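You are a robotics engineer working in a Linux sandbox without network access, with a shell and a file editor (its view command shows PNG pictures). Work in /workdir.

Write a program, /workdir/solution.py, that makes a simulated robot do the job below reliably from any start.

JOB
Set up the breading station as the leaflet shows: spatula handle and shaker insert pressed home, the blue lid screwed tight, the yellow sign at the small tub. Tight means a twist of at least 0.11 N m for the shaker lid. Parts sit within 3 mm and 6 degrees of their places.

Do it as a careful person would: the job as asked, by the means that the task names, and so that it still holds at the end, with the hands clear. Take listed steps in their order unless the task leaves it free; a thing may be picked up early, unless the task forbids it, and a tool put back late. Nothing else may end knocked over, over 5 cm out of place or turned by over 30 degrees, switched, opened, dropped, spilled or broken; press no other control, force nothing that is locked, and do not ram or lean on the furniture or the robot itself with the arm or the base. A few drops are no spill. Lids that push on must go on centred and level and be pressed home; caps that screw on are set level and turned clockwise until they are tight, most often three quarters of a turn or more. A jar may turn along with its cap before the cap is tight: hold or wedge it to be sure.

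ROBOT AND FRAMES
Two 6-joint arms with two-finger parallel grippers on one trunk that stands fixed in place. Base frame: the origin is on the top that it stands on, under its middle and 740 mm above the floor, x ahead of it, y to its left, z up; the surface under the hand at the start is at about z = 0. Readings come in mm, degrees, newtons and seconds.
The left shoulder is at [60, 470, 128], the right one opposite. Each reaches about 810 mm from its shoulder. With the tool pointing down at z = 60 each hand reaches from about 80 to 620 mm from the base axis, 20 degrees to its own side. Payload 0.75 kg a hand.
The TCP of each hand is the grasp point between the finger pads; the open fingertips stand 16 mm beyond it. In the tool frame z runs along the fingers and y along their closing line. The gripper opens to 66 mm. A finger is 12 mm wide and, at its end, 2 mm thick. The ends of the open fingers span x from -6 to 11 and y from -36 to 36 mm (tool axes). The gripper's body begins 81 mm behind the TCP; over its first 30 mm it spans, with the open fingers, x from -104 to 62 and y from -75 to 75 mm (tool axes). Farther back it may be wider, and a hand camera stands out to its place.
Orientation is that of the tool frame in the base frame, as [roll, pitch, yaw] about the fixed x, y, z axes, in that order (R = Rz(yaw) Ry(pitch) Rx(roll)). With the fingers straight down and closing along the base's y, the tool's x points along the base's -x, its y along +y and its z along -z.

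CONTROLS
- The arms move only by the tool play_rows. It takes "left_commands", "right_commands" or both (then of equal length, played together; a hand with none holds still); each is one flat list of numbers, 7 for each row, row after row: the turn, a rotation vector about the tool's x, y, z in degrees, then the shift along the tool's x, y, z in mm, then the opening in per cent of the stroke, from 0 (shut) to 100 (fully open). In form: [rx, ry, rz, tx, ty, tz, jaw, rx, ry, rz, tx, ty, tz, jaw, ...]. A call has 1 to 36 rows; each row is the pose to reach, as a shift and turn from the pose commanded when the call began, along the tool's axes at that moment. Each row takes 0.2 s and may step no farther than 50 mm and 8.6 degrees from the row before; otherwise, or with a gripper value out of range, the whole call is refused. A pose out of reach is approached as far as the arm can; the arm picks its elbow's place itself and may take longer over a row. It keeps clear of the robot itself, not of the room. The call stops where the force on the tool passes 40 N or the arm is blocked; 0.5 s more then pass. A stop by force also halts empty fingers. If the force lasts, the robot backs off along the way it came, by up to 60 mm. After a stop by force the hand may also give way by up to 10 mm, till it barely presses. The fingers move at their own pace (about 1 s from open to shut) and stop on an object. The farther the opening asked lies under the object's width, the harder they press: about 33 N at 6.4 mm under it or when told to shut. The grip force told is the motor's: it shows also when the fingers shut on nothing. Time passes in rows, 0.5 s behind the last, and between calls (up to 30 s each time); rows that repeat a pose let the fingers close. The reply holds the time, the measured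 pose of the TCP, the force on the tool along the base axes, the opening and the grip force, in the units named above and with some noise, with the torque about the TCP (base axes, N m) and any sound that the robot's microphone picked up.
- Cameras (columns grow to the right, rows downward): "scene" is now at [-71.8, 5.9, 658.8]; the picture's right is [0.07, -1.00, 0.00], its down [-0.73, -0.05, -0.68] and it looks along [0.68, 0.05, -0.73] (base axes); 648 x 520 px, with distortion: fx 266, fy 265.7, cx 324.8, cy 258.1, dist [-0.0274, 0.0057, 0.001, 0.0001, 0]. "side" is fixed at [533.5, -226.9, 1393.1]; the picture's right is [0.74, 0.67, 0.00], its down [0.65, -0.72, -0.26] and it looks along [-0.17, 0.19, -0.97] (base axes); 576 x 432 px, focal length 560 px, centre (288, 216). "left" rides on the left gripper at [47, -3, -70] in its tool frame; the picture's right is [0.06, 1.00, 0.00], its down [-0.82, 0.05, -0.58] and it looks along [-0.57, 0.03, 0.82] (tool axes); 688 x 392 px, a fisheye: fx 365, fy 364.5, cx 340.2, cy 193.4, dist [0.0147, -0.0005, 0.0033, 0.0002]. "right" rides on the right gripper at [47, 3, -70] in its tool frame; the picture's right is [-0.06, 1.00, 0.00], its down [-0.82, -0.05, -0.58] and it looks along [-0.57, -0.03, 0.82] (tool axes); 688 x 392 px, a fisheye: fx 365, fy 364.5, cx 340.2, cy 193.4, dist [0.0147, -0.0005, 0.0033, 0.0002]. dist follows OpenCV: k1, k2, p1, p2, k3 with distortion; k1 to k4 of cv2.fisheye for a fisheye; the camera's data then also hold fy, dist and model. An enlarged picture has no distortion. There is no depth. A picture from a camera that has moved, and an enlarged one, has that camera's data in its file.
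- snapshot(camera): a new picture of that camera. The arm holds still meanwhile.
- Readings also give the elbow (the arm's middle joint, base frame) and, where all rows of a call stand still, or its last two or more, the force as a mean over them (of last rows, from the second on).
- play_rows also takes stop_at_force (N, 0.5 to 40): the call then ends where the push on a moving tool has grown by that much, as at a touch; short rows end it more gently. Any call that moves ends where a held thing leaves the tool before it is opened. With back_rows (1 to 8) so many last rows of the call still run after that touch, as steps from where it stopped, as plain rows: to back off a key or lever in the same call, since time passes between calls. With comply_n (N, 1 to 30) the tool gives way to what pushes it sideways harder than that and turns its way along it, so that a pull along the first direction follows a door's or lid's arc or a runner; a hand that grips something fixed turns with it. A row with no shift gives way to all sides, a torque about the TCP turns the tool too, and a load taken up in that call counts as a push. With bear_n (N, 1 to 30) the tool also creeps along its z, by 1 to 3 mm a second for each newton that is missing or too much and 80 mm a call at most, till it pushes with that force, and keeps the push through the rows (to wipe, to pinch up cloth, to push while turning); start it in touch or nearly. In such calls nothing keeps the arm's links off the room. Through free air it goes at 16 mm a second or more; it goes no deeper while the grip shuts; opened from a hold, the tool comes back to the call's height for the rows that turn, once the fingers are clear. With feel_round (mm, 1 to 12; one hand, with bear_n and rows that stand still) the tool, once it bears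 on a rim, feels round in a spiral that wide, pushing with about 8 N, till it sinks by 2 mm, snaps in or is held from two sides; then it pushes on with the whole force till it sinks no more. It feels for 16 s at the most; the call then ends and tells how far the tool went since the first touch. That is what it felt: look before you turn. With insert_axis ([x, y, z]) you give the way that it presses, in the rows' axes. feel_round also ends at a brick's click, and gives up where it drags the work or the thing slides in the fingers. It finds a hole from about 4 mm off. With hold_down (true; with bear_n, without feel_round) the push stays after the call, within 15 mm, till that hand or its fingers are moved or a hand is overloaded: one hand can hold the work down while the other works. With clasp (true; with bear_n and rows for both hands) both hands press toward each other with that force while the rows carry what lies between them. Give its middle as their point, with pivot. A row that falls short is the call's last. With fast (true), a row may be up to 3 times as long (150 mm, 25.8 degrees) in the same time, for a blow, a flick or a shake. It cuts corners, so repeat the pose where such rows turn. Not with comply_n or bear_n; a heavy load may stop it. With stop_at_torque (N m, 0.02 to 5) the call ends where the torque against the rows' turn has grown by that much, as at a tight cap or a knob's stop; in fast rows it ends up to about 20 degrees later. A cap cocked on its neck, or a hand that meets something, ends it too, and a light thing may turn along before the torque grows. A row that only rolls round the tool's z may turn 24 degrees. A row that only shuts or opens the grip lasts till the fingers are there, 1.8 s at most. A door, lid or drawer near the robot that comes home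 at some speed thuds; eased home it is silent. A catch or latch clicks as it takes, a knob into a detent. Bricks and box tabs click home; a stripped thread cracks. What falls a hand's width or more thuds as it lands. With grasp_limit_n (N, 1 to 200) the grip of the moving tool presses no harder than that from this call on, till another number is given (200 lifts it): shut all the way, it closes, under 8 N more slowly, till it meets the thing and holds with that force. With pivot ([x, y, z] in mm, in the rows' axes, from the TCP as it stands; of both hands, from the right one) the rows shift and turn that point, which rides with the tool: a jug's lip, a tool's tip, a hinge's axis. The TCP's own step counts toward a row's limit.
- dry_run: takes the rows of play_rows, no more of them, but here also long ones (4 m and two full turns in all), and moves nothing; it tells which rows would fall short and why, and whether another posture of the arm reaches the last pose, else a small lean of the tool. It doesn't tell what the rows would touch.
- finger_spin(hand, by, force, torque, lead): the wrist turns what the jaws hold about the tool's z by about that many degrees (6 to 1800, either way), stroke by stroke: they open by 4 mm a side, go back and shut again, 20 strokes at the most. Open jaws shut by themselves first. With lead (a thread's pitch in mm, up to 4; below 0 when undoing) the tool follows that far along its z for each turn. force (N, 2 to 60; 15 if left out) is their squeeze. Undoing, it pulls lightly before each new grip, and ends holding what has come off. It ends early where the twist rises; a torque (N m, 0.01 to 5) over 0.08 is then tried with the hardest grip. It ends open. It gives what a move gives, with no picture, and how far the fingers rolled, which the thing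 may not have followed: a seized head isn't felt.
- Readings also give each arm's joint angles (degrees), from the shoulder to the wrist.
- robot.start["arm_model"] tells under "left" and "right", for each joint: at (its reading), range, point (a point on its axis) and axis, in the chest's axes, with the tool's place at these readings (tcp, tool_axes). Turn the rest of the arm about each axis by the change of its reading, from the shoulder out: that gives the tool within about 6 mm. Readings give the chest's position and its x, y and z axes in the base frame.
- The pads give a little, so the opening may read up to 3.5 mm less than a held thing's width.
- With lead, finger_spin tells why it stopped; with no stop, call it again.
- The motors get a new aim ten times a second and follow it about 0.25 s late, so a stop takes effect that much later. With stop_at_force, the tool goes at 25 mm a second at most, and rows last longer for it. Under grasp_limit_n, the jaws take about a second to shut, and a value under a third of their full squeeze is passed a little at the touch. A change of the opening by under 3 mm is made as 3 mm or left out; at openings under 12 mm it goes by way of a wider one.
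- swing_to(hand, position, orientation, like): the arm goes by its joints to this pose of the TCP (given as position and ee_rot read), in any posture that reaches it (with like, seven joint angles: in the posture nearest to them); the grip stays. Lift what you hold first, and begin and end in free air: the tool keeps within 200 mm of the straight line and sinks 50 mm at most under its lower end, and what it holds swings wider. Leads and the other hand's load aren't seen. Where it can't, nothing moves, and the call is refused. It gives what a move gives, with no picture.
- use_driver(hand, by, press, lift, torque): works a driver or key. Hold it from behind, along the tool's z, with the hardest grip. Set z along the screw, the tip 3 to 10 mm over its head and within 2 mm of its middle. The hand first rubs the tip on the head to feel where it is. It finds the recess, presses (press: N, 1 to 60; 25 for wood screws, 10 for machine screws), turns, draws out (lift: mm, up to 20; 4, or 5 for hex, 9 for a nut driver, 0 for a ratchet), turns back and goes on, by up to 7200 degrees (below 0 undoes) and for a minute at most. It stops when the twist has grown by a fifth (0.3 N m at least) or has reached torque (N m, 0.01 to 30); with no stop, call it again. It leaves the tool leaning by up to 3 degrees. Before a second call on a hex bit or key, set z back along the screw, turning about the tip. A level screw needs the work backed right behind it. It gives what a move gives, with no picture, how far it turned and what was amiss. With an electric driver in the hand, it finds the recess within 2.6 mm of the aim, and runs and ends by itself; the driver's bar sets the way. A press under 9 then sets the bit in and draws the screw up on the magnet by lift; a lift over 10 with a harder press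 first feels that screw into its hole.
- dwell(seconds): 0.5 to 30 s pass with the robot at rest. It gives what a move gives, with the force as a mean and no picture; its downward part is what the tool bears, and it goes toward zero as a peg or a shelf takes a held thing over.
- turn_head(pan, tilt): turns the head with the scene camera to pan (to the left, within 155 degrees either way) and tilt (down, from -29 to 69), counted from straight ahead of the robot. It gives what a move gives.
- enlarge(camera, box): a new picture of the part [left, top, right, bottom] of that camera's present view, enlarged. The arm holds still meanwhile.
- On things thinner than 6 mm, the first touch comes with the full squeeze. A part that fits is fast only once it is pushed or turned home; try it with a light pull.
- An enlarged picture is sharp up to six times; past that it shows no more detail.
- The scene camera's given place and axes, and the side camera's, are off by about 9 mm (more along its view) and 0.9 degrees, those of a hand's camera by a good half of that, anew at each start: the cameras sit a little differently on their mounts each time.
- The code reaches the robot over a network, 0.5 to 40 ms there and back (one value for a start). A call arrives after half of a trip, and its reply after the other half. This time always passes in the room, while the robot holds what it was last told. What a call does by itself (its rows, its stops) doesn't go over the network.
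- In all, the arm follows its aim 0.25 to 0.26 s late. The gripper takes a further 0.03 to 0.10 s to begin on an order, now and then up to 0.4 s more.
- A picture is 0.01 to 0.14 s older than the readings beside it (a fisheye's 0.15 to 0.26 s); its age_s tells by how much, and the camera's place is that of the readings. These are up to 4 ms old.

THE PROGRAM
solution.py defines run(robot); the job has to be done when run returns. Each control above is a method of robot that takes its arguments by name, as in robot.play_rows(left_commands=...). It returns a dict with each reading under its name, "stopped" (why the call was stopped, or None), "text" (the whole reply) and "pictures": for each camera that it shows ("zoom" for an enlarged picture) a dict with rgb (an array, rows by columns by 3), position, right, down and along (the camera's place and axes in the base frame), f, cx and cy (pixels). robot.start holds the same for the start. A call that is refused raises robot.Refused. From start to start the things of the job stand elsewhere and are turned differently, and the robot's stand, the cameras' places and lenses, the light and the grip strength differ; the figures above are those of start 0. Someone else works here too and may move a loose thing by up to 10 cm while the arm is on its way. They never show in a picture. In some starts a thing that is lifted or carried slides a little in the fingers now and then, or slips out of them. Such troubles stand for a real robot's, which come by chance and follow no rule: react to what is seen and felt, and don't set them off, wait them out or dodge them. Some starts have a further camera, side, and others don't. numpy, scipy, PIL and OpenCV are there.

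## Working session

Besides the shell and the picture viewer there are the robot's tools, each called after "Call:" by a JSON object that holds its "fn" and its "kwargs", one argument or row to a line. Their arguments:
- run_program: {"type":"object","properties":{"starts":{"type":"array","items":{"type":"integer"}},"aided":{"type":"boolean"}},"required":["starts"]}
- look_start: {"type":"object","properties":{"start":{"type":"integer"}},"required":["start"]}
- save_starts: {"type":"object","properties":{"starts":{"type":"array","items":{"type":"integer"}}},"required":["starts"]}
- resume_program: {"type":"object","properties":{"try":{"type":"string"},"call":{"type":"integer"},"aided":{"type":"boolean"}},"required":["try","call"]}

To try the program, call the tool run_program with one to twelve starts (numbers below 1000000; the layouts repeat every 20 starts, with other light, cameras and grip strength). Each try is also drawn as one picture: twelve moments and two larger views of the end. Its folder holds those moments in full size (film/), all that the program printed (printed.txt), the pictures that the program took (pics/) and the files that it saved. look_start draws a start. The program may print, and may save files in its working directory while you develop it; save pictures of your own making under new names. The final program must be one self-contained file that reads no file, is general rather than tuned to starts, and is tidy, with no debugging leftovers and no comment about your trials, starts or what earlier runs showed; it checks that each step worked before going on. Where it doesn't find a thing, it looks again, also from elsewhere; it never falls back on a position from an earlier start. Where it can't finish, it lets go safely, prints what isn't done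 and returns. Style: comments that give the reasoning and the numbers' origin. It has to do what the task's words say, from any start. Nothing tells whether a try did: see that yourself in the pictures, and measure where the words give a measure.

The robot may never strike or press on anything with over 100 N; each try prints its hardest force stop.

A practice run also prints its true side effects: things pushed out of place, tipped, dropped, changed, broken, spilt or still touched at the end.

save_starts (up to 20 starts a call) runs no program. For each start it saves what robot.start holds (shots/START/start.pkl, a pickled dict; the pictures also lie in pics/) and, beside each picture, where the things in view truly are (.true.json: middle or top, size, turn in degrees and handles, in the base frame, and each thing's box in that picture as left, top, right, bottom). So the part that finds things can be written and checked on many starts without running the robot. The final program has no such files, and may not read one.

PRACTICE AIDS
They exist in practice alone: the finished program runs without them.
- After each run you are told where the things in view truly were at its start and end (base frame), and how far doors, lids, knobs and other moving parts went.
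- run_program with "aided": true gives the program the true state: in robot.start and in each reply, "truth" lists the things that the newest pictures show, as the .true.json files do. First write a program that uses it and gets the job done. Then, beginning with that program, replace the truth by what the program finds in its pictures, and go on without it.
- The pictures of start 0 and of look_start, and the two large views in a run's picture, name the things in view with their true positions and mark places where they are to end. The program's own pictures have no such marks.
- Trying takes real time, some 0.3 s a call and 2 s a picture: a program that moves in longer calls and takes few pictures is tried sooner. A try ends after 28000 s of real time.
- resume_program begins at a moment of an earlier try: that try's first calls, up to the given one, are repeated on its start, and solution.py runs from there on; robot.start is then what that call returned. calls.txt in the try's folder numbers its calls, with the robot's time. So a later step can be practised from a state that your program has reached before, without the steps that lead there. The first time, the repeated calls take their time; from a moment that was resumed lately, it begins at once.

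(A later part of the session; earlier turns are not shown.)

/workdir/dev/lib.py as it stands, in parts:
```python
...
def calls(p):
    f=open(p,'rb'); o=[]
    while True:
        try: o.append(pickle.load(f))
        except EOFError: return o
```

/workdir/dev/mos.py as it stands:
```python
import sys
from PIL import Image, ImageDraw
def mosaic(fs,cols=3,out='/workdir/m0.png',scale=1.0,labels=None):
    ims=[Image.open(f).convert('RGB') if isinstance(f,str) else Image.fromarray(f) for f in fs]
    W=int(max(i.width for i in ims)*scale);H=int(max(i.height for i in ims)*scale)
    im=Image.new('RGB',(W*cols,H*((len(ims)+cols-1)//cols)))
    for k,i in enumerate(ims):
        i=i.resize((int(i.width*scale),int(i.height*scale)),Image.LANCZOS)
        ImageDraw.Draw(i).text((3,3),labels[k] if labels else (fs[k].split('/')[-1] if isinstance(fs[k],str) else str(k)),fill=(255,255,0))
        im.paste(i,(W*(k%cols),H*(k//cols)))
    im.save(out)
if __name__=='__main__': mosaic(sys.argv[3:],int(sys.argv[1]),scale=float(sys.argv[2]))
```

Call:
{"fn": "run_program", "kwargs": {
  "starts": [9001,9002,9004,9006,9008,9011,9014,9016,9017,9037,9012,9009]
}}

```text
start 9001: the program ran to its end; ended at 874 s after 627 calls; force stops 0; side effects: none; picture: runs/032_start9001/film.png
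truly, at the start (base frame, mm): breading board middle [373.0, 67.0, 27.0], turned -90.0 degrees; small breading tub middle [271.0, 406.0, 26.0], turned -76.0 degrees; mayo sign middle [290.0, 287.0, 25.0], turned -76.0 degrees; large breading tub middle [434.0, 436.0, 29.0], turned -76.0 degrees; crumbs sign middle [368.0, 307.0, 25.0], turned -76.0 degrees; crumb sifter middle [411.0, -215.0, 33.0], turned -73.0 degrees; spatula head middle [343.0, -348.0, 42.0], turned -73.0 degrees; herb shaker middle [291.0, -231.0, 50.0], turned -73.0 degrees; spatula handle middle [462.0, -319.0, 89.0], turned -73.0 degrees; shaker insert middle [213.0, -260.0, 10.0], turned -73.0 degrees; shaker lid middle [248.0, -354.0, 17.0], turned -73.0 degrees; utensil tray middle [343.0, -283.0, 22.0], turned -73.0 degrees; breading station leaflet middle [623.0, 67.0, 133.0], turned -90.0 degrees; tub tray middle [369.0, 384.0, 7.0], turned -76.0 degrees
truly, at the end (base frame, mm): breading board middle [373.0, 67.0, 27.0], turned -90.0 degrees; small breading tub middle [354.0, 150.0, 34.0], turned -91.0 degrees; mayo sign middle [272.0, 149.0, 33.0], turned -90.0 degrees; large breading tub middle [353.0, -7.0, 37.0], turned -90.0 degrees; crumbs sign middle [271.0, -6.0, 33.0], turned -90.0 degrees; crumb sifter middle [353.0, -6.0, 45.0], turned -90.0 degrees; spatula head middle [456.0, 152.0, 50.0], turned -91.0 degrees; herb shaker middle [456.0, -7.0, 58.0], turned -90.0 degrees; spatula handle middle [456.0, 152.0, 152.0], turned -89.0 degrees; shaker insert middle [456.0, -7.0, 101.0], turned -165.0 degrees; shaker lid middle [456.0, -7.0, 97.0], turned -18.0 degrees; tub tray middle [369.0, 384.0, 7.0], turned -76.0 degrees
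The station is set up.

start 9002: the program ran to its end; ended at 814 s after 569 calls; force stops 0; side effects: none; picture: runs/032_start9002/film.png
truly, at the start (base frame, mm): breading board middle [373.0, 67.0, 27.0], turned -90.0 degrees; small breading tub middle [271.0, 441.0, 26.0], turned -79.0 degrees; mayo sign middle [284.0, 321.0, 25.0], turned -79.0 degrees; large breading tub middle [435.0, 462.0, 29.0], turned -79.0 degrees; crumbs sign middle [363.0, 336.0, 25.0], turned -79.0 degrees; crumb sifter middle [443.0, -200.0, 33.0], turned -81.0 degrees; spatula head middle [356.0, -322.0, 42.0], turned -81.0 degrees; herb shaker middle [321.0, -199.0, 50.0], turned -81.0 degrees; spatula handle middle [478.0, -310.0, 89.0], turned -81.0 degrees; shaker insert middle [240.0, -217.0, 10.0], turned -81.0 degrees; shaker lid middle [262.0, -315.0, 17.0], turned -81.0 degrees; utensil tray middle [366.0, -257.0, 22.0], turned -81.0 degrees; breading station leaflet middle [623.0, 67.0, 133.0], turned -90.0 degrees; tub tray middle [368.0, 414.0, 7.0], turned -79.0 degrees
truly, at the end (base frame, mm): breading board middle [373.0, 67.0, 27.0], turned -90.0 degrees; small breading tub middle [355.0, 149.0, 34.0], turned -90.0 degrees; mayo sign middle [271.0, 149.0, 33.0], turned -90.0 degrees; large breading tub middle [354.0, -7.0, 37.0], turned -90.0 degrees; crumbs sign middle [270.0, -6.0, 33.0], turned -90.0 degrees; crumb sifter middle [353.0, -8.0, 45.0], turned -90.0 degrees; spatula head middle [456.0, 151.0, 50.0], turned -90.0 degrees; herb shaker middle [456.0, -8.0, 58.0], turned -90.0 degrees; spatula handle middle [456.0, 151.0, 152.0], turned -89.0 degrees; shaker insert middle [456.0, -8.0, 101.0], turned -166.0 degrees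; shaker lid middle [456.0, -8.0, 97.0], turned -14.0 degrees; tub tray middle [368.0, 414.0, 7.0], turned -79.0 degrees
The station is set up.

start 9004: the program ran to its end; ended at 891 s after 627 calls; force stops 0; side effects: none; picture: runs/032_start9004/film.png
truly, at the start (base frame, mm): breading board middle [373.0, 67.0, 27.0], turned -90.0 degrees; small breading tub middle [305.0, 471.0, 26.0], turned -91.0 degrees; mayo sign middle [293.0, 352.0, 25.0], turned -91.0 degrees; large breading tub middle [470.0, 458.0, 29.0], turned -91.0 degrees; crumbs sign middle [373.0, 350.0, 25.0], turned -91.0 degrees; crumb sifter middle [435.0, -218.0, 33.0], turned -87.0 degrees; spatula head middle [336.0, -330.0, 42.0], turned -87.0 degrees; herb shaker middle [314.0, -204.0, 50.0], turned -87.0 degrees; spatula handle middle [458.0, -332.0, 89.0], turned -87.0 degrees; shaker insert middle [231.0, -214.0, 10.0], turned -87.0 degrees; shaker lid middle [243.0, -313.0, 17.0], turned -87.0 degrees; utensil tray middle [352.0, -267.0, 22.0], turned -87.0 degrees; breading station leaflet middle [623.0, 67.0, 133.0], turned -90.0 degrees; tub tray middle [394.0, 425.0, 7.0], turned -91.0 degrees
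truly, at the end (base frame, mm): breading board middle [372.0, 67.0, 27.0], turned -91.0 degrees; small breading tub middle [355.0, 149.0, 34.0], turned -91.0 degrees; mayo sign middle [271.0, 151.0, 33.0], turned -91.0 degrees; large breading tub middle [352.0, -5.0, 37.0], turned -91.0 degrees; crumbs sign middle [269.0, -5.0, 33.0], turned -91.0 degrees; crumb sifter middle [352.0, -6.0, 45.0], turned -91.0 degrees; spatula head middle [456.0, 151.0, 50.0], turned -91.0 degrees; herb shaker middle [454.0, -8.0, 58.0], turned -91.0 degrees; spatula handle middle [456.0, 151.0, 152.0], turned -89.0 degrees; shaker insert middle [454.0, -8.0, 101.0], turned -167.0 degrees; shaker lid middle [454.0, -8.0, 97.0], turned -78.0 degrees; tub tray middle [395.0, 425.0, 7.0], turned -91.0 degrees
The station is set up.

start 9006: the program ran to its end; ended at 911 s after 636 calls; force stops 0; side effects: none; picture: runs/032_start9006/film.png
truly, at the start (base frame, mm): breading board middle [373.0, 67.0, 27.0], turned -90.0 degrees; small breading tub middle [261.0, 453.0, 26.0], turned -80.0 degrees; mayo sign middle [271.0, 333.0, 25.0], turned -80.0 degrees; large breading tub middle [425.0, 471.0, 29.0], turned -80.0 degrees; crumbs sign middle [350.0, 346.0, 25.0], turned -80.0 degrees; crumb sifter middle [443.0, -217.0, 33.0], turned -84.0 degrees; spatula head middle [350.0, -334.0, 42.0], turned -84.0 degrees; herb shaker middle [322.0, -209.0, 50.0], turned -84.0 degrees; spatula handle middle [473.0, -329.0, 89.0], turned -84.0 degrees; shaker insert middle [240.0, -223.0, 10.0], turned -84.0 degrees; shaker lid middle [256.0, -322.0, 17.0], turned -84.0 degrees; utensil tray middle [364.0, -270.0, 22.0], turned -84.0 degrees; breading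 station leaflet middle [623.0, 67.0, 133.0], turned -90.0 degrees; tub tray middle [357.0, 424.0, 7.0], turned -80.0 degrees
truly, at the end (base frame, mm): breading board middle [373.0, 68.0, 27.0], turned -91.0 degrees; small breading tub middle [354.0, 151.0, 34.0], turned -91.0 degrees; mayo sign middle [272.0, 151.0, 33.0], turned -90.0 degrees; large breading tub middle [352.0, -6.0, 37.0], turned -91.0 degrees; crumbs sign middle [270.0, -6.0, 33.0], turned -90.0 degrees; crumb sifter middle [352.0, -7.0, 45.0], turned -91.0 degrees; spatula head middle [456.0, 152.0, 50.0], turned -92.0 degrees; herb shaker middle [455.0, -7.0, 58.0], turned -91.0 degrees; spatula handle middle [456.0, 152.0, 152.0], turned -90.0 degrees; shaker insert middle [455.0, -7.0, 101.0], turned -180.0 degrees; shaker lid middle [455.0, -7.0, 97.0], turned 17.0 degrees; tub tray middle [356.0, 424.0, 7.0], turned -81.0 degrees
The station is set up.

start 9008: the program ran to its end; ended at 931 s after 639 calls; force stops 0; side effects: none; picture: runs/032_start9008/film.png
truly, at the start (base frame, mm): breading board middle [373.0, 67.0, 27.0], turned -90.0 degrees; small breading tub middle [275.0, 437.0, 26.0], turned -84.0 degrees; mayo sign middle [277.0, 316.0, 25.0], turned -84.0 degrees; large breading tub middle [440.0, 443.0, 29.0], turned -84.0 degrees; crumbs sign middle [357.0, 324.0, 25.0], turned -84.0 degrees; crumb sifter middle [415.0, -215.0, 33.0], turned -72.0 degrees; spatula head middle [348.0, -349.0, 42.0], turned -72.0 degrees; herb shaker middle [295.0, -233.0, 50.0], turned -72.0 degrees; spatula handle middle [467.0, -319.0, 89.0], turned -72.0 degrees; shaker insert middle [218.0, -263.0, 10.0], turned -72.0 degrees; shaker lid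 middle [254.0, -356.0, 17.0], turned -72.0 degrees; utensil tray middle [348.0, -284.0, 22.0], turned -72.0 degrees; breading station leaflet middle [623.0, 67.0, 133.0], turned -90.0 degrees; tub tray middle [369.0, 401.0, 7.0], turned -84.0 degrees
truly, at the end (base frame, mm): breading board middle [373.0, 67.0, 27.0], turned -90.0 degrees; small breading tub middle [356.0, 148.0, 34.0], turned -90.0 degrees; mayo sign middle [271.0, 149.0, 33.0], turned -91.0 degrees; large breading tub middle [354.0, -7.0, 37.0], turned -90.0 degrees; crumbs sign middle [271.0, -7.0, 33.0], turned -90.0 degrees; crumb sifter middle [354.0, -6.0, 45.0], turned -90.0 degrees; spatula head middle [456.0, 151.0, 50.0], turned -90.0 degrees; herb shaker middle [456.0, -8.0, 58.0], turned 0.0 degrees; spatula handle middle [456.0, 151.0, 152.0], turned -89.0 degrees; shaker insert middle [456.0, -8.0, 101.0], turned 103.0 degrees; shaker lid middle [456.0, -8.0, 97.0], turned -94.0 degrees; tub tray middle [369.0, 402.0, 7.0], turned -84.0 degrees
the shaker has slid in the fingers
The station is set up.

start 9011: the program ran to its end; ended at 953 s after 679 calls; force stops 0; side effects: none; picture: runs/032_start9011/film.png
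truly, at the start (base frame, mm): breading board middle [373.0, -33.0, 27.0], turned -90.0 degrees; small breading tub middle [244.0, 320.0, 26.0], turned -77.0 degrees; mayo sign middle [262.0, 201.0, 25.0], turned -77.0 degrees; large breading tub middle [407.0, 348.0, 29.0], turned -77.0 degrees; crumbs sign middle [340.0, 220.0, 25.0], turned -77.0 degrees; crumb sifter middle [423.0, -297.0, 33.0], turned -79.0 degrees; spatula head middle [339.0, -422.0, 42.0], turned -79.0 degrees; herb shaker middle [301.0, -300.0, 50.0], turned -79.0 degrees; spatula handle middle [461.0, -407.0, 89.0], turned -79.0 degrees; shaker insert middle [220.0, -320.0, 10.0], turned -79.0 degrees; shaker lid middle [245.0, -417.0, 17.0], turned -79.0 degrees; utensil tray middle [348.0, -357.0, 22.0], turned -79.0 degrees; breading station leaflet middle [629.0, -28.0, 133.0], turned -91.0 degrees; tub tray middle [342.0, 297.0, 7.0], turned -77.0 degrees
truly, at the end (base frame, mm): breading board middle [373.0, -33.0, 27.0], turned -90.0 degrees; small breading tub middle [355.0, 49.0, 34.0], turned -90.0 degrees; mayo sign middle [272.0, 49.0, 33.0], turned -90.0 degrees; large breading tub middle [355.0, -107.0, 37.0], turned -90.0 degrees; crumbs sign middle [271.0, -107.0, 33.0], turned -90.0 degrees; crumb sifter middle [355.0, -106.0, 45.0], turned -90.0 degrees; spatula head middle [456.0, 52.0, 50.0], turned -89.0 degrees; herb shaker middle [457.0, -107.0, 58.0], turned -91.0 degrees; spatula handle middle [456.0, 52.0, 152.0], turned -90.0 degrees; shaker insert middle [457.0, -107.0, 101.0], turned 58.0 degrees; shaker lid middle [457.0, -107.0, 97.0], turned -17.0 degrees; utensil tray middle [348.0, -357.0, 22.0], turned -79.0 degrees; tub tray middle [342.0, 297.0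, 7.0], turned -77.0 degrees
the small tub has slid in the fingers
the small tub has slid in the fingers
the left arm was stopped on its way: it lags
the small tub slipped out of the fingers
The station is set up.

start 9014: the program ran to its end; ended at 860 s after 603 calls; force stops 0; side effects: none; picture: runs/032_start9014/film.png
truly, at the start (base frame, mm): breading board middle [373.0, 67.0, 27.0], turned -90.0 degrees; small breading tub middle [254.0, 404.0, 26.0], turned -80.0 degrees; mayo sign middle [265.0, 284.0, 25.0], turned -80.0 degrees; large breading tub middle [418.0, 423.0, 29.0], turned -80.0 degrees; crumbs sign middle [344.0, 298.0, 25.0], turned -80.0 degrees; crumb sifter middle [439.0, -197.0, 33.0], turned -76.0 degrees; spatula head middle [364.0, -327.0, 42.0], turned -76.0 degrees; herb shaker middle [318.0, -208.0, 50.0], turned -76.0 degrees; spatula handle middle [484.0, -304.0, 89.0], turned -76.0 degrees; shaker insert middle [239.0, -233.0, 10.0], turned -76.0 degrees; shaker lid middle [269.0, -328.0, 17.0], turned -76.0 degrees; utensil tray middle [368.0, -262.0, 22.0], turned -76.0 degrees; breading station leaflet middle [631.0, 55.0, 133.0], turned -89.0 degrees; tub tray middle [350.0, 375.0, 7.0], turned -80.0 degrees
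truly, at the end (base frame, mm): breading board middle [373.0, 67.0, 27.0], turned -90.0 degrees; small breading tub middle [355.0, 149.0, 34.0], turned -90.0 degrees; mayo sign middle [271.0, 149.0, 33.0], turned -90.0 degrees; large breading tub middle [354.0, -7.0, 37.0], turned -90.0 degrees; crumbs sign middle [271.0, -7.0, 33.0], turned -90.0 degrees; crumb sifter middle [355.0, -5.0, 45.0], turned -90.0 degrees; spatula head middle [456.0, 152.0, 50.0], turned -90.0 degrees; herb shaker middle [455.0, -7.0, 58.0], turned -90.0 degrees; spatula handle middle [456.0, 152.0, 152.0], turned -90.0 degrees; shaker insert middle [455.0, -7.0, 101.0], turned -102.0 degrees; shaker lid middle [455.0, -7.0, 97.0], turned -105.0 degrees; tub tray middle [350.0, 375.0, 7.0], turned -80.0 degrees
The station is set up.

start 9016: the program ran to its end; ended at 908 s after 637 calls; force stops 0; side effects: none; picture: runs/032_start9016/film.png
truly, at the start (base frame, mm): breading board middle [373.0, 67.0, 27.0], turned -90.0 degrees; small breading tub middle [264.0, 420.0, 26.0], turned -82.0 degrees; mayo sign middle [270.0, 300.0, 25.0], turned -82.0 degrees; large breading tub middle [429.0, 432.0, 29.0], turned -82.0 degrees; crumbs sign middle [349.0, 310.0, 25.0], turned -82.0 degrees; crumb sifter middle [443.0, -216.0, 33.0], turned -67.0 degrees; spatula head middle [388.0, -356.0, 42.0], turned -67.0 degrees; herb shaker middle [325.0, -245.0, 50.0], turned -67.0 degrees; spatula handle middle [504.0, -315.0, 89.0], turned -67.0 degrees; shaker insert middle [250.0, -282.0, 10.0], turned -67.0 degrees; shaker lid middle [295.0, -372.0, 17.0], turned -67.0 degrees; utensil tray middle [383.0, -291.0, 22.0], turned -67.0 degrees; breading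 station leaflet middle [625.0, 73.0, 133.0], turned -89.0 degrees; tub tray middle [359.0, 387.0, 7.0], turned -82.0 degrees
truly, at the end (base frame, mm): breading board middle [374.0, 68.0, 27.0], turned -90.0 degrees; small breading tub middle [355.0, 150.0, 34.0], turned -90.0 degrees; mayo sign middle [271.0, 150.0, 33.0], turned -90.0 degrees; large breading tub middle [356.0, -6.0, 37.0], turned -90.0 degrees; crumbs sign middle [272.0, -6.0, 33.0], turned -90.0 degrees; crumb sifter middle [355.0, -6.0, 45.0], turned -90.0 degrees; spatula head middle [457.0, 153.0, 50.0], turned -90.0 degrees; herb shaker middle [457.0, -6.0, 58.0], turned -90.0 degrees; spatula handle middle [457.0, 153.0, 152.0], turned -90.0 degrees; shaker insert middle [457.0, -6.0, 101.0], turned -168.0 degrees; shaker lid middle [457.0, -6.0, 97.0], turned -17.0 degrees; tub tray middle [359.0, 388.0, 7.0], turned -83.0 degrees
The station is set up.

start 9017: the program ran to its end; ended at 850 s after 579 calls; force stops 0; side effects: none; picture: runs/032_start9017/film.png
truly, at the start (base frame, mm): breading board middle [336.0, 67.0, 27.0], turned -179.0 degrees; small breading tub middle [286.0, 468.0, 26.0], turned -87.0 degrees; mayo sign middle [283.0, 347.0, 25.0], turned -87.0 degrees; large breading tub middle [451.0, 467.0, 29.0], turned -87.0 degrees; crumbs sign middle [363.0, 352.0, 25.0], turned -87.0 degrees; crumb sifter middle [434.0, -173.0, 33.0], turned -76.0 degrees; spatula head middle [357.0, -302.0, 42.0], turned -76.0 degrees; herb shaker middle [312.0, -182.0, 50.0], turned -76.0 degrees; spatula handle middle [477.0, -281.0, 89.0], turned -76.0 degrees; shaker insert middle [233.0, -206.0, 10.0], turned -76.0 degrees; shaker lid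 middle [262.0, -302.0, 17.0], turned -76.0 degrees; utensil tray middle [362.0, -237.0, 22.0], turned -76.0 degrees; breading station leaflet middle [623.0, 67.0, 133.0], turned -90.0 degrees; tub tray middle [378.0, 428.0, 7.0], turned -87.0 degrees
truly, at the end (base frame, mm): breading board middle [336.0, 67.0, 27.0], turned -179.0 degrees; small breading tub middle [418.0, 89.0, 34.0], turned -179.0 degrees; mayo sign middle [416.0, 171.0, 33.0], turned -179.0 degrees; large breading tub middle [262.0, 85.0, 37.0], turned -179.0 degrees; crumbs sign middle [260.0, 168.0, 33.0], turned -179.0 degrees; crumb sifter middle [262.0, 85.0, 45.0], turned -179.0 degrees; spatula head middle [423.0, -14.0, 50.0], turned -179.0 degrees; herb shaker middle [264.0, -18.0, 58.0], turned -179.0 degrees; spatula handle middle [423.0, -14.0, 152.0], turned -178.0 degrees; shaker insert middle [264.0, -18.0, 101.0], turned -75.0 degrees; shaker lid middle [264.0, -18.0, 97.0], turned 44.0 degrees; tub tray middle [378.0, 429.0, 7.0], turned -87.0 degrees
The station is set up.

start 9037: the program ran to its end; ended at 842 s after 569 calls; force stops 0; side effects: none; picture: runs/032_start9037/film.png
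truly, at the start (base frame, mm): breading board middle [336.0, 67.0, 27.0], turned -179.0 degrees; small breading tub middle [286.0, 468.0, 26.0], turned -87.0 degrees; mayo sign middle [283.0, 347.0, 25.0], turned -87.0 degrees; large breading tub middle [451.0, 467.0, 29.0], turned -87.0 degrees; crumbs sign middle [363.0, 352.0, 25.0], turned -87.0 degrees; crumb sifter middle [434.0, -173.0, 33.0], turned -76.0 degrees; spatula head middle [357.0, -302.0, 42.0], turned -76.0 degrees; herb shaker middle [312.0, -182.0, 50.0], turned -76.0 degrees; spatula handle middle [477.0, -281.0, 89.0], turned -76.0 degrees; shaker insert middle [233.0, -206.0, 10.0], turned -76.0 degrees; shaker lid middle [262.0, -302.0, 17.0], turned -76.0 degrees; utensil tray middle [362.0, -237.0, 22.0], turned -76.0 degrees; breading station leaflet middle [623.0, 67.0, 133.0], turned -90.0 degrees; tub tray middle [378.0, 428.0, 7.0], turned -87.0 degrees
truly, at the end (base frame, mm): breading board middle [336.0, 67.0, 27.0], turned -179.0 degrees; small breading tub middle [418.0, 88.0, 34.0], turned -179.0 degrees; mayo sign middle [416.0, 171.0, 33.0], turned -179.0 degrees; large breading tub middle [262.0, 84.0, 37.0], turned -179.0 degrees; crumbs sign middle [260.0, 168.0, 33.0], turned -179.0 degrees; crumb sifter middle [262.0, 85.0, 45.0], turned -179.0 degrees; spatula head middle [423.0, -14.0, 50.0], turned -179.0 degrees; herb shaker middle [264.0, -18.0, 58.0], turned -180.0 degrees; spatula handle middle [423.0, -14.0, 152.0], turned -178.0 degrees; shaker insert middle [264.0, -18.0, 101.0], turned -77.0 degrees; shaker lid middle [264.0, -18.0, 97.0], turned -89.0 degrees; tub tray middle [378.0, 430.0, 7.0], turned -87.0 degrees
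The station is set up.

start 9012: the program ran to its end; ended at 897 s after 646 calls; force stops 0; side effects: none; picture: runs/032_start9012/film.png
truly, at the start (base frame, mm): breading board middle [373.0, 117.0, 27.0], turned -90.0 degrees; small breading tub middle [250.0, 494.0, 26.0], turned -78.0 degrees; mayo sign middle [265.0, 375.0, 25.0], turned -78.0 degrees; large breading tub middle [414.0, 518.0, 29.0], turned -78.0 degrees; crumbs sign middle [343.0, 391.0, 25.0], turned -78.0 degrees; crumb sifter middle [438.0, -160.0, 33.0], turned -71.0 degrees; spatula head middle [374.0, -296.0, 42.0], turned -71.0 degrees; herb shaker middle [318.0, -181.0, 50.0], turned -71.0 degrees; spatula handle middle [492.0, -263.0, 89.0], turned -71.0 degrees; shaker insert middle [241.0, -213.0, 10.0], turned -71.0 degrees; shaker lid middle [280.0, -305.0, 17.0], turned -71.0 degrees; utensil tray middle [373.0, -231.0, 22.0], turned -71.0 degrees; breading station leaflet middle [623.0, 117.0, 133.0], turned -90.0 degrees; tub tray middle [347.0, 468.0, 7.0], turned -78.0 degrees
truly, at the end (base frame, mm): breading board middle [373.0, 117.0, 27.0], turned -90.0 degrees; small breading tub middle [354.0, 199.0, 34.0], turned -89.0 degrees; mayo sign middle [271.0, 200.0, 33.0], turned -90.0 degrees; large breading tub middle [355.0, 43.0, 37.0], turned -90.0 degrees; crumbs sign middle [271.0, 44.0, 33.0], turned -90.0 degrees; crumb sifter middle [354.0, 44.0, 45.0], turned -90.0 degrees; spatula head middle [456.0, 203.0, 50.0], turned -90.0 degrees; herb shaker middle [456.0, 43.0, 58.0], turned -89.0 degrees; spatula handle middle [456.0, 203.0, 152.0], turned -90.0 degrees; shaker insert middle [456.0, 43.0, 101.0], turned -102.0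 degrees; shaker lid middle [456.0, 43.0, 97.0], turned -31.0 degrees; tub tray middle [347.0, 468.0, 7.0], turned -78.0 degrees
the shaker has slid in the fingers
The station is set up.

start 9009: the program ran to its end; ended at 880 s after 627 calls; force stops 0; side effects: none; picture: runs/032_start9009/film.png
truly, at the start (base frame, mm): breading board middle [373.0, -33.0, 27.0], turned -90.0 degrees; small breading tub middle [242.0, 335.0, 26.0], turned -74.0 degrees; mayo sign middle [264.0, 216.0, 25.0], turned -74.0 degrees; large breading tub middle [403.0, 369.0, 29.0], turned -74.0 degrees; crumbs sign middle [341.0, 238.0, 25.0], turned -74.0 degrees; crumb sifter middle [432.0, -290.0, 33.0], turned -83.0 degrees; spatula head middle [340.0, -409.0, 42.0], turned -83.0 degrees; herb shaker middle [310.0, -284.0, 50.0], turned -83.0 degrees; spatula handle middle [462.0, -402.0, 89.0], turned -83.0 degrees; shaker insert middle [228.0, -299.0, 10.0], turned -83.0 degrees; shaker lid middle [246.0, -398.0, 17.0], turned -83.0 degrees; utensil tray middle [353.0, -345.0, 22.0], turned -83.0 degrees; breading station leaflet middle [634.0, -24.0, 133.0], turned -90.0 degrees; tub tray middle [340.0, 315.0, 7.0], turned -74.0 degrees
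truly, at the end (base frame, mm): breading board middle [373.0, -33.0, 27.0], turned -90.0 degrees; small breading tub middle [353.0, 50.0, 34.0], turned -90.0 degrees; mayo sign middle [272.0, 48.0, 33.0], turned -90.0 degrees; large breading tub middle [355.0, -107.0, 37.0], turned -90.0 degrees; crumbs sign middle [272.0, -107.0, 33.0], turned -90.0 degrees; crumb sifter middle [355.0, -107.0, 45.0], turned -90.0 degrees; spatula head middle [456.0, 52.0, 50.0], turned -90.0 degrees; herb shaker middle [456.0, -107.0, 58.0], turned -90.0 degrees; spatula handle middle [456.0, 52.0, 152.0], turned -92.0 degrees; shaker insert middle [456.0, -107.0, 101.0], turned 90.0 degrees; shaker lid middle [456.0, -107.0, 97.0], turned -30.0 degrees; utensil tray middle [353.0, -345.0, 22.0], turned -83.0 degrees; tub tray middle [341.0, 315.0, 7.0], turned -74.0 degrees
the shaker is not where it was
The station is set up.
```

```bash
cd /workdir; cat runs/032_start9011/printed.txt; head -5 runs/032_start9011/calls.txt; grep -n "" runs/032_start9011/calls.txt | awk 'NR>=400 && NR<=540' | cut -c1-110 | grep -v -E "enlarge|snapshot|dwell" | head -90
```

```text
the small tub has slid in the fingers
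the small tub has slid in the fingers
the left arm was stopped on its way: it lags
the small tub slipped out of the fingers
The station is set up.
1 1.4 s play_rows
2 5.9 s play_rows
3 6.8 s play_rows
4 10.0 s play_rows
5 11.1 s turn_head
404:404 581.4 s play_rows
405:405 584.4 s play_rows
411:411 588.5 s play_rows
412:412 590.5 s play_rows
413:413 591.6 s play_rows
414:414 593.0 s play_rows
415:415 594.0 s play_rows
416:416 599.7 s play_rows
421:421 604.5 s play_rows
425:425 607.2 s play_rows
426:426 608.6 s play_rows
427:427 609.7 s play_rows
428:428 610.9 s play_rows
429:429 611.8 s play_rows
430:430 612.8 s play_rows
431:431 613.8 s play_rows
439:439 619.8 s play_rows
440:440 620.9 s play_rows
441:441 627.0 s play_rows
442:442 628.4 s play_rows
443:443 633.6 s play_rows
444:444 636.4 s play_rows
451:451 644.6 s play_rows
452:452 646.4 s play_rows
455:455 653.2 s play_rows
456:456 654.8 s play_rows
457:457 660.2 s play_rows
458:458 661.2 s play_rows
461:461 680.4 s play_rows
462:462 681.4 s play_rows
463:463 686.7 s play_rows
467:467 690.1 s play_rows
468:468 691.7 s play_rows
469:469 693.1 s play_rows
470:470 694.0 s play_rows
471:471 697.8 s play_rows
475:475 700.7 s play_rows
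479:479 703.1 s play_rows
480:480 704.3 s play_rows
481:481 705.4 s play_rows
482:482 706.6 s play_rows
483:483 707.8 s play_rows
484:484 709.1 s play_rows
489:489 716.2 s play_rows
495:495 723.5 s play_rows
499:499 727.1 s play_rows
500:500 728.7 s play_rows
501:501 730.1 s play_rows
502:502 731.0 s play_rows
503:503 741.4 s play_rows
507:507 744.3 s play_rows
511:511 746.9 s play_rows
512:512 747.8 s play_rows
513:513 749.2 s play_rows
514:514 750.7 s play_rows
515:515 751.7 s play_rows
516:516 752.6 s play_rows
517:517 753.6 s play_rows
518:518 754.6 s play_rows
519:519 755.8 s play_rows
520:520 757.1 s play_rows
525:525 764.9 s play_rows
526:526 766.1 s play_rows
532:532 772.9 s play_rows
536:536 776.2 s play_rows
537:537 777.8 s play_rows
538:538 779.1 s play_rows
539:539 780.1 s play_rows
540:540 786.6 s play_rows
```

View /workdir/runs/032_start9011/film.png

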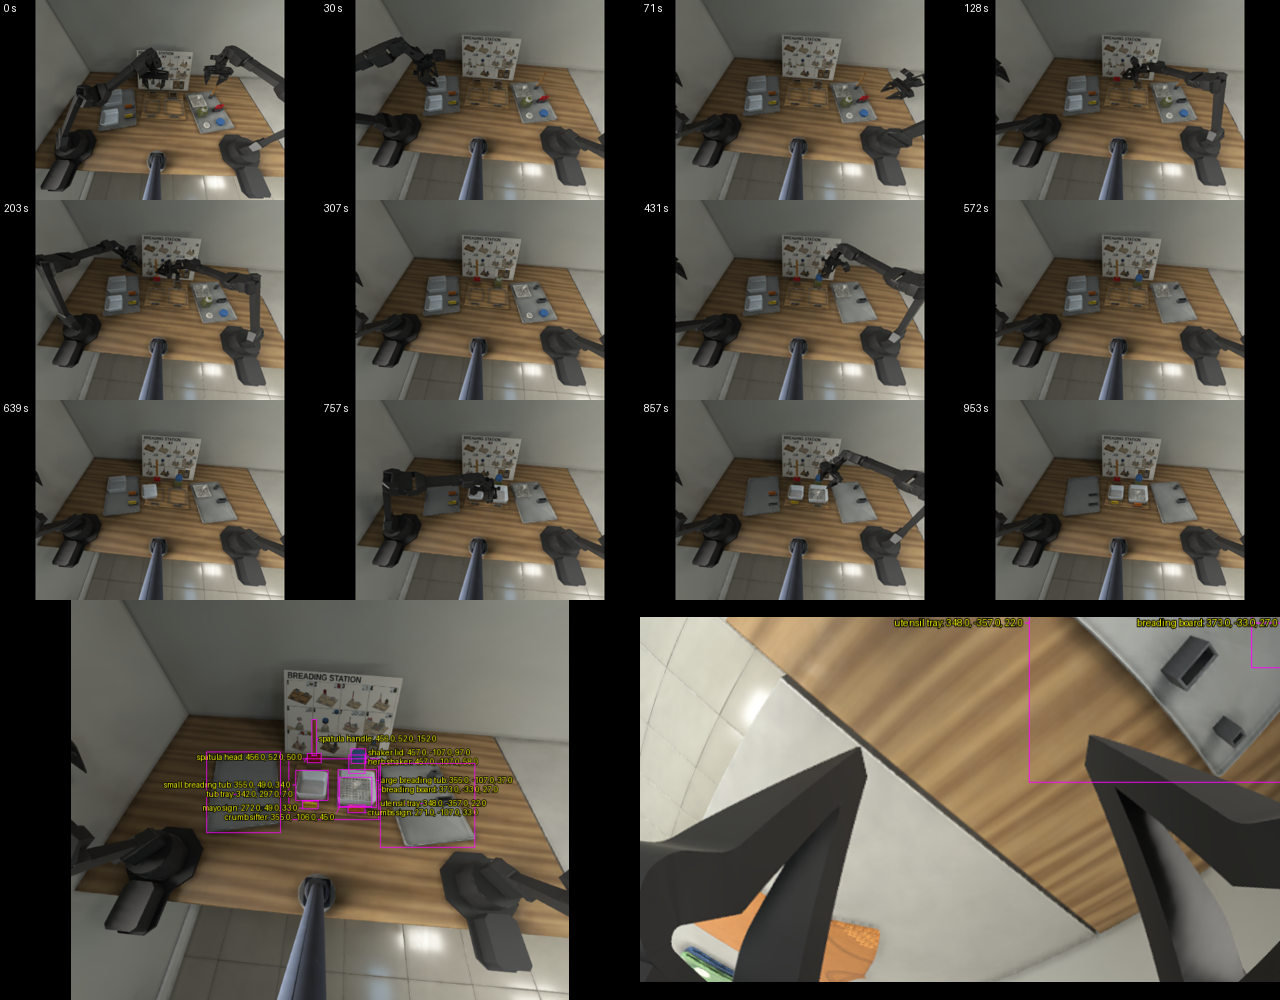

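```bash
cd /workdir && sed -n 414,447p runs/032_start9011/calls.txt | tr '\n' ';'; ls runs/032_start9011/pics | grep png | awk -F_ '{print}' | tr '\n' ' ' | cut -c1-200; echo; python3 - <<'E'
import json,glob
L=[l.split() for l in open('runs/032_start9011/calls.txt')]
k=0;m={}
fs=sorted(glob.glob('runs/032_start9011/pics/*.png'))
fs=[f for f in fs if '/000_' not in f]
pc=[l for l in L if l[3] in('snapshot','enlarge')]
print(len(fs),len(pc))
for l,f in zip(pc,fs):
    if 414<=int(l[0])<=452: print(l[0],l[1],l[3],f.split('/')[-1])
E
```

```text
414 593.0 s play_rows;415 594.0 s play_rows;416 599.7 s play_rows;417 600.8 s dwell;418 600.8 s enlarge;419 600.9 s snapshot;420 601.6 s enlarge;421 604.5 s play_rows;422 605.5 s dwell;423 605.6 s enlarge;424 605.7 s snapshot;425 607.2 s play_rows;426 608.6 s play_rows;427 609.7 s play_rows;428 610.9 s play_rows;429 611.8 s play_rows;430 612.8 s play_rows;431 613.8 s play_rows;432 614.8 s dwell;433 614.8 s enlarge;434 614.9 s snapshot;435 615.3 s enlarge;436 615.7 s enlarge;437 615.8 s snapshot;438 616.4 s enlarge;439 619.8 s play_rows;440 620.9 s play_rows;441 627.0 s play_rows;442 628.4 s play_rows;443 633.6 s play_rows;444 636.4 s play_rows;445 637.4 s dwell;446 637.4 s enlarge;447 638.0 s enlarge;000_left.png 000_right.png 000_scene.png 000_side.png 009_scene.png 010_scene.png 011_zoom.png 012_scene.png 013_zoom.png 014_scene.png 015_zoom.png 016_scene.png 017_zoom.png 021_left.png 022_zoom.pn

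254 254
418 600.8 enlarge 458_zoom.png
419 600.9 snapshot 459_left.png
420 601.6 enlarge 460_zoom.png
423 605.6 enlarge 463_zoom.png
424 605.7 snapshot 465_left.png
433 614.8 enlarge 474_zoom.png
434 614.9 snapshot 475_left.png
435 615.3 enlarge 476_zoom.png
436 615.7 enlarge 477_zoom.png
437 615.8 snapshot 478_left.png
438 616.4 enlarge 479_zoom.png
446 637.4 enlarge 487_zoom.png
447 638.0 enlarge 488_zoom.png
448 638.4 enlarge 490_zoom.png
449 638.9 snapshot 491_scene.png
450 639.0 enlarge 492_zoom.png
```

```bash
cd /workdir && P=runs/032_start9011/pics; python3 dev/mos.py 4 0.5 $P/458_zoom.png $P/459_left.png $P/463_zoom.png $P/465_left.png $P/474_zoom.png $P/475_left.png $P/477_zoom.png $P/478_left.png $P/487_zoom.png; ls -la m0.png
```

```text
-rw-r--r-- 1 agent agent 886344 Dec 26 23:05 m0.png
```

View /workdir/m0.png

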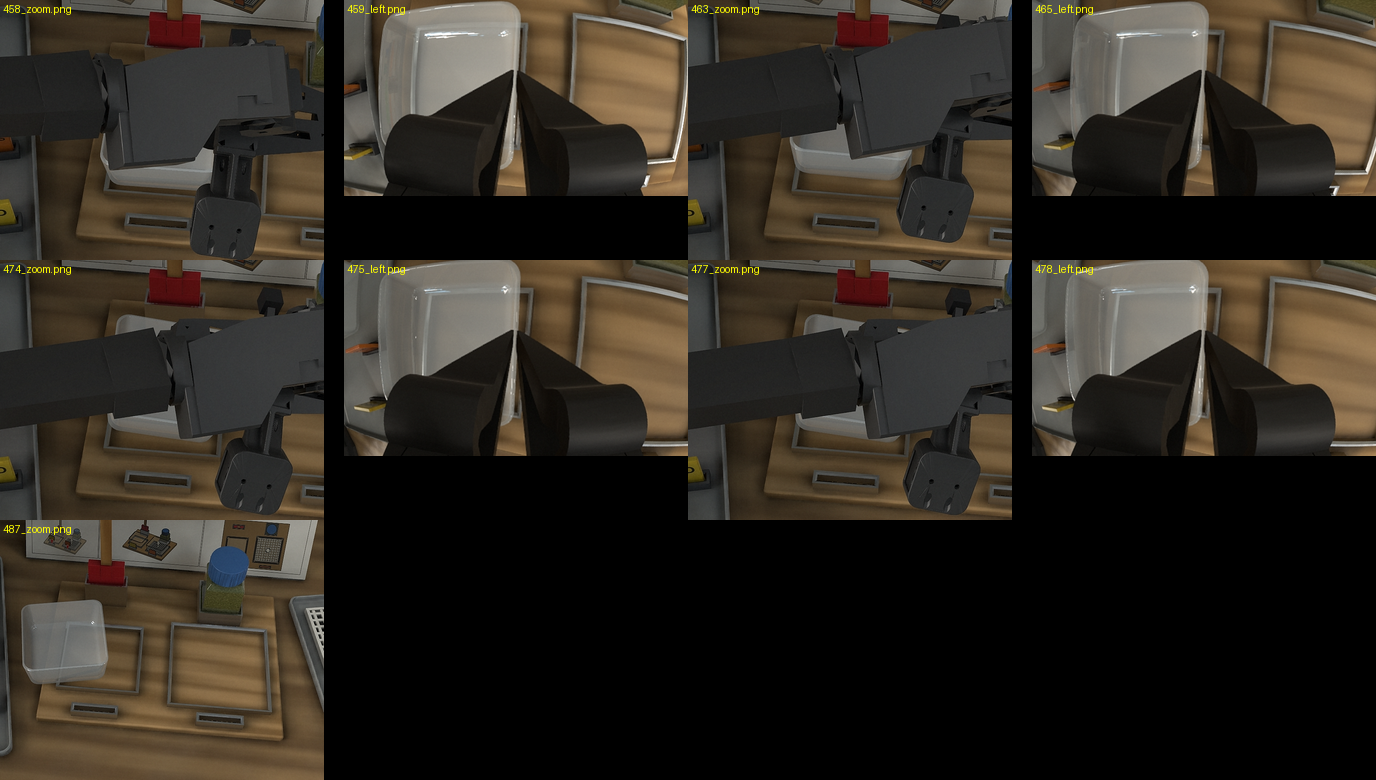

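```bash
cd /workdir && for r in runs/023_* runs/029_* runs/030_*; do [ -f $r/log.txt ] && { echo -n "$r: "; grep -B3 -m1 "SEATED sifter" $r/log.txt | grep "off sifter" | tail -1 | cut -c14-70 | tr '\n' ' '; echo -n " | later: "; grep "off sifter" $r/log.txt | tail -2 | sed 's/.*off sifter: //' | cut -c1-16 | tr '\n' ' '; echo; }; done; grep -B4 -m1 "SEATED sifter" runs/023_start2001/log.txt | cut -c1-250
```

```text
runs/023_start2001:    off sifter: [ 0.  -0.5  1.6  0.2  0.1 -0.1]  | later: [ 0.1 -0.7  1.7  [ 0.1 -0.8  1.7  
runs/023_start2003:    off sifter: [0.2 0.3 1.5 0.1 0.4 0.4]  | later: [0.1 0.3 1.6 0.  [0.  0.2 1.6 0.  
runs/023_start2004:    off sifter: [-1.4  0.2  1.4 -0.1  0.2 -0.2]  | later: [-1.3  0.1  1.4  [-1.4  0.1  1.4  
runs/023_start2006:    off sifter: [ 1.   1.3  1.7  0.1  0.4 -0. ]  | later: [1.1 1.3 1.6 0.1 [1.2 1.2 1.6 0.1 
runs/023_start2008:    off sifter: [ 0.4  0.4  1.5  0.   0.2 -0.7]  | later: [ 0.5  0.3  1.5  [ 0.6  0.2  1.6  
runs/023_start2009:    off sifter: [-1.3 -0.6  1.1 -0.1  0.3  0.1]  | later: [-1.3 -0.6  1.1  [-1.  -0.7  1.1  
runs/023_start2010:    off sifter: [-0.3  0.8  1.5  0.1  0.1 -0. ]  | later: [-0.2  0.7  1.5  [-0.1  0.8  1.5  
runs/023_start2012:    off sifter: [ 0.   1.5  1.5 -0.   0.2  0.1]  | later: [ 0.2  1.5  1.4  [ 0.2  1.4  1.4  
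runs/023_start2014:    off sifter: [-0.2  1.   1.8  0.1  0.3  0.1]  | later: [-0.1  0.9  1.9  [-0.1  0.9  2.   
runs/023_start2015:    off sifter: [ 0.9 -0.1  2.  -0.1  0.1  0. ]  | later: [ 0.9 -0.2  1.9  [ 0.2 -0.3  1.9  
runs/023_start2017:    off sifter: [0.7 1.3 1.1 0.3 0.3 0.1]  | later: [0.6 1.2 1.1 0.4 [0.7 1.2 1.2 0.4 
runs/023_start2019:    off sifter: [-0.5  1.6  1.5 -0.   0.1  0. ]  | later: [-0.5  1.7  1.5  [-0.5  1.6  1.5  
runs/029_start7000:    off sifter: [-0.1  0.7 -0.   0.2  0.1  0.3]  | later: [-0.2  0.5  0.1  [-0.2  0.5  0.2  
runs/029_start7001:    off sifter: [-0.5 -1.  -0.1  0.1  0.1  0.1]  | later: [-0.5 -1.1 -0.1  [-0.4 -1.1 -0.1  
runs/029_start7003:    off sifter: [ 0.1  0.3 -0.5 -0.   0.2 -0.3]  | later: [ 0.2  0.5 -0.4  [ 0.1  0.5 -0.4  
runs/029_start7006:    off sifter: [-0.3  0.9 -0.3  0.1 -0.  -0. ]  | later: [-0.3  0.8 -0.2  [-0.3  0.8 -0.1  
runs/029_start7009:    off sifter: [-0.2 -0.  -0.   0.  -0.1  0.1]  | later: [-0.3  0.1 -0.1  [ 0.6 -0.1 -0.1  
runs/029_start7010:    off sifter: [-0.1  0.6 -0.1 -0.   0.1  0. ]  | later: [-0.1  0.6 -0.1  [-0.   0.5 -0.   
runs/029_start7012:    off sifter: [ 0.1 -1.2  0.  -0.2 -0.1  0.3]  | later: [-0.1 -1.   0.1  [-0.1 -1.   0.1  
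runs/029_start7013:    off sifter: [-0.3 -0.  -0.   0.1 -0.1  0.1]  | later: [-0.4 -0.1  0.   [-0.4 -0.1  0.   
runs/029_start7014:    off sifter: [-0.5 -0.6 -0.1  0.1 -0.1 -0.2]  | later: [-0.4 -0.5 -0.   [-0.4 -0.5  0.   
runs/029_start7017:    off sifter: [-0.8 -0.2  0.2 -0.2 -0.1  0.4]  | later: [-1.1 -0.2  0.3  [-1.2 -0.3  0.3  
runs/029_start7018:    off sifter: [ 0.3  0.9 -0.3  0.2  0.   0. ]  | later: [ 0.4  1.1 -0.4  [ 0.5  1.1 -0.4  
runs/029_start7019:    off sifter: [ 0.4  1.9 -0.   0.1  0.1 -0. ]  | later: [0.3 1.9 0.2 0.1 [ 0.2  1.9  0.2  
runs/030_start7100:    off sifter: [ 0.3  1.   0.2  0.3  0.1 -0.1]  | later: [ 0.2  1.   0.4  [ 0.2  0.9  0.4  
runs/030_start7103:    off sifter: [-1.   0.5 -0.3  0.1 -0.1  0.2]  | later: [-1.   0.6 -0.3  [-1.   0.6 -0.3  
runs/030_start7105:    off sifter: [ 0.1  0.8 -0.3  0.2  0.1  0.3]  | later: [ 0.   0.7 -0.1  [ 0.   0.6 -0.   
runs/030_start7109:    off sifter: [-0.6 -2.1 -0.3 -0.  -0.  -0.1]  | later: [-0.5 -2.1 -0.3  [-0.3 -2.1 -0.3  
runs/030_start7112:    off sifter: [-0.7 -0.5 -0.   0.1  0.  -0.4]  | later: [-0.7 -0.3  0.1  [-0.8 -0.3  0.2  
runs/030_start7113:    off sifter: [-0.6  0.9  0.2 -0.1  0.2 -0.2]  | later: [-0.7  0.8  0.3  [-0.9  0.9  0.3  
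runs/030_start7117:    off sifter: [-0.  -1.8 -0.3  0.2 -0.1 -0.1]  | later: [-0.  -1.8 -0.2  [-0.1 -1.8 -0.2  
runs/030_start7118:    off sifter: [ 1.1 -0.1  0.4 -0.1 -2.5 -0.1]  | later: [ 1.5  0.   0.5  [ 1.5  0.   0.5  
 659.6  87.0       board: q 0.84 n 55 sur 0 step [-0.1 -0.  -0. ] [-0. -0. -0.]
 659.6  87.1       sifter: q 0.68 n 196 sur 3 step [-0.   0.2 -0.4] [-0.1 -0.3 -0. ]
 659.6  87.1       STATE sifter vs large tub sd [0.22 0.23 0.37 0.24 0.27 0.23]; truth-est [-1.   0.7 -1.1] yaw -0 tilt 0/0 age 0
 659.6  87.1    off sifter: [ 0.  -0.5  1.6  0.2  0.1 -0.1]
 659.6  87.1    SEATED sifter fast False
```

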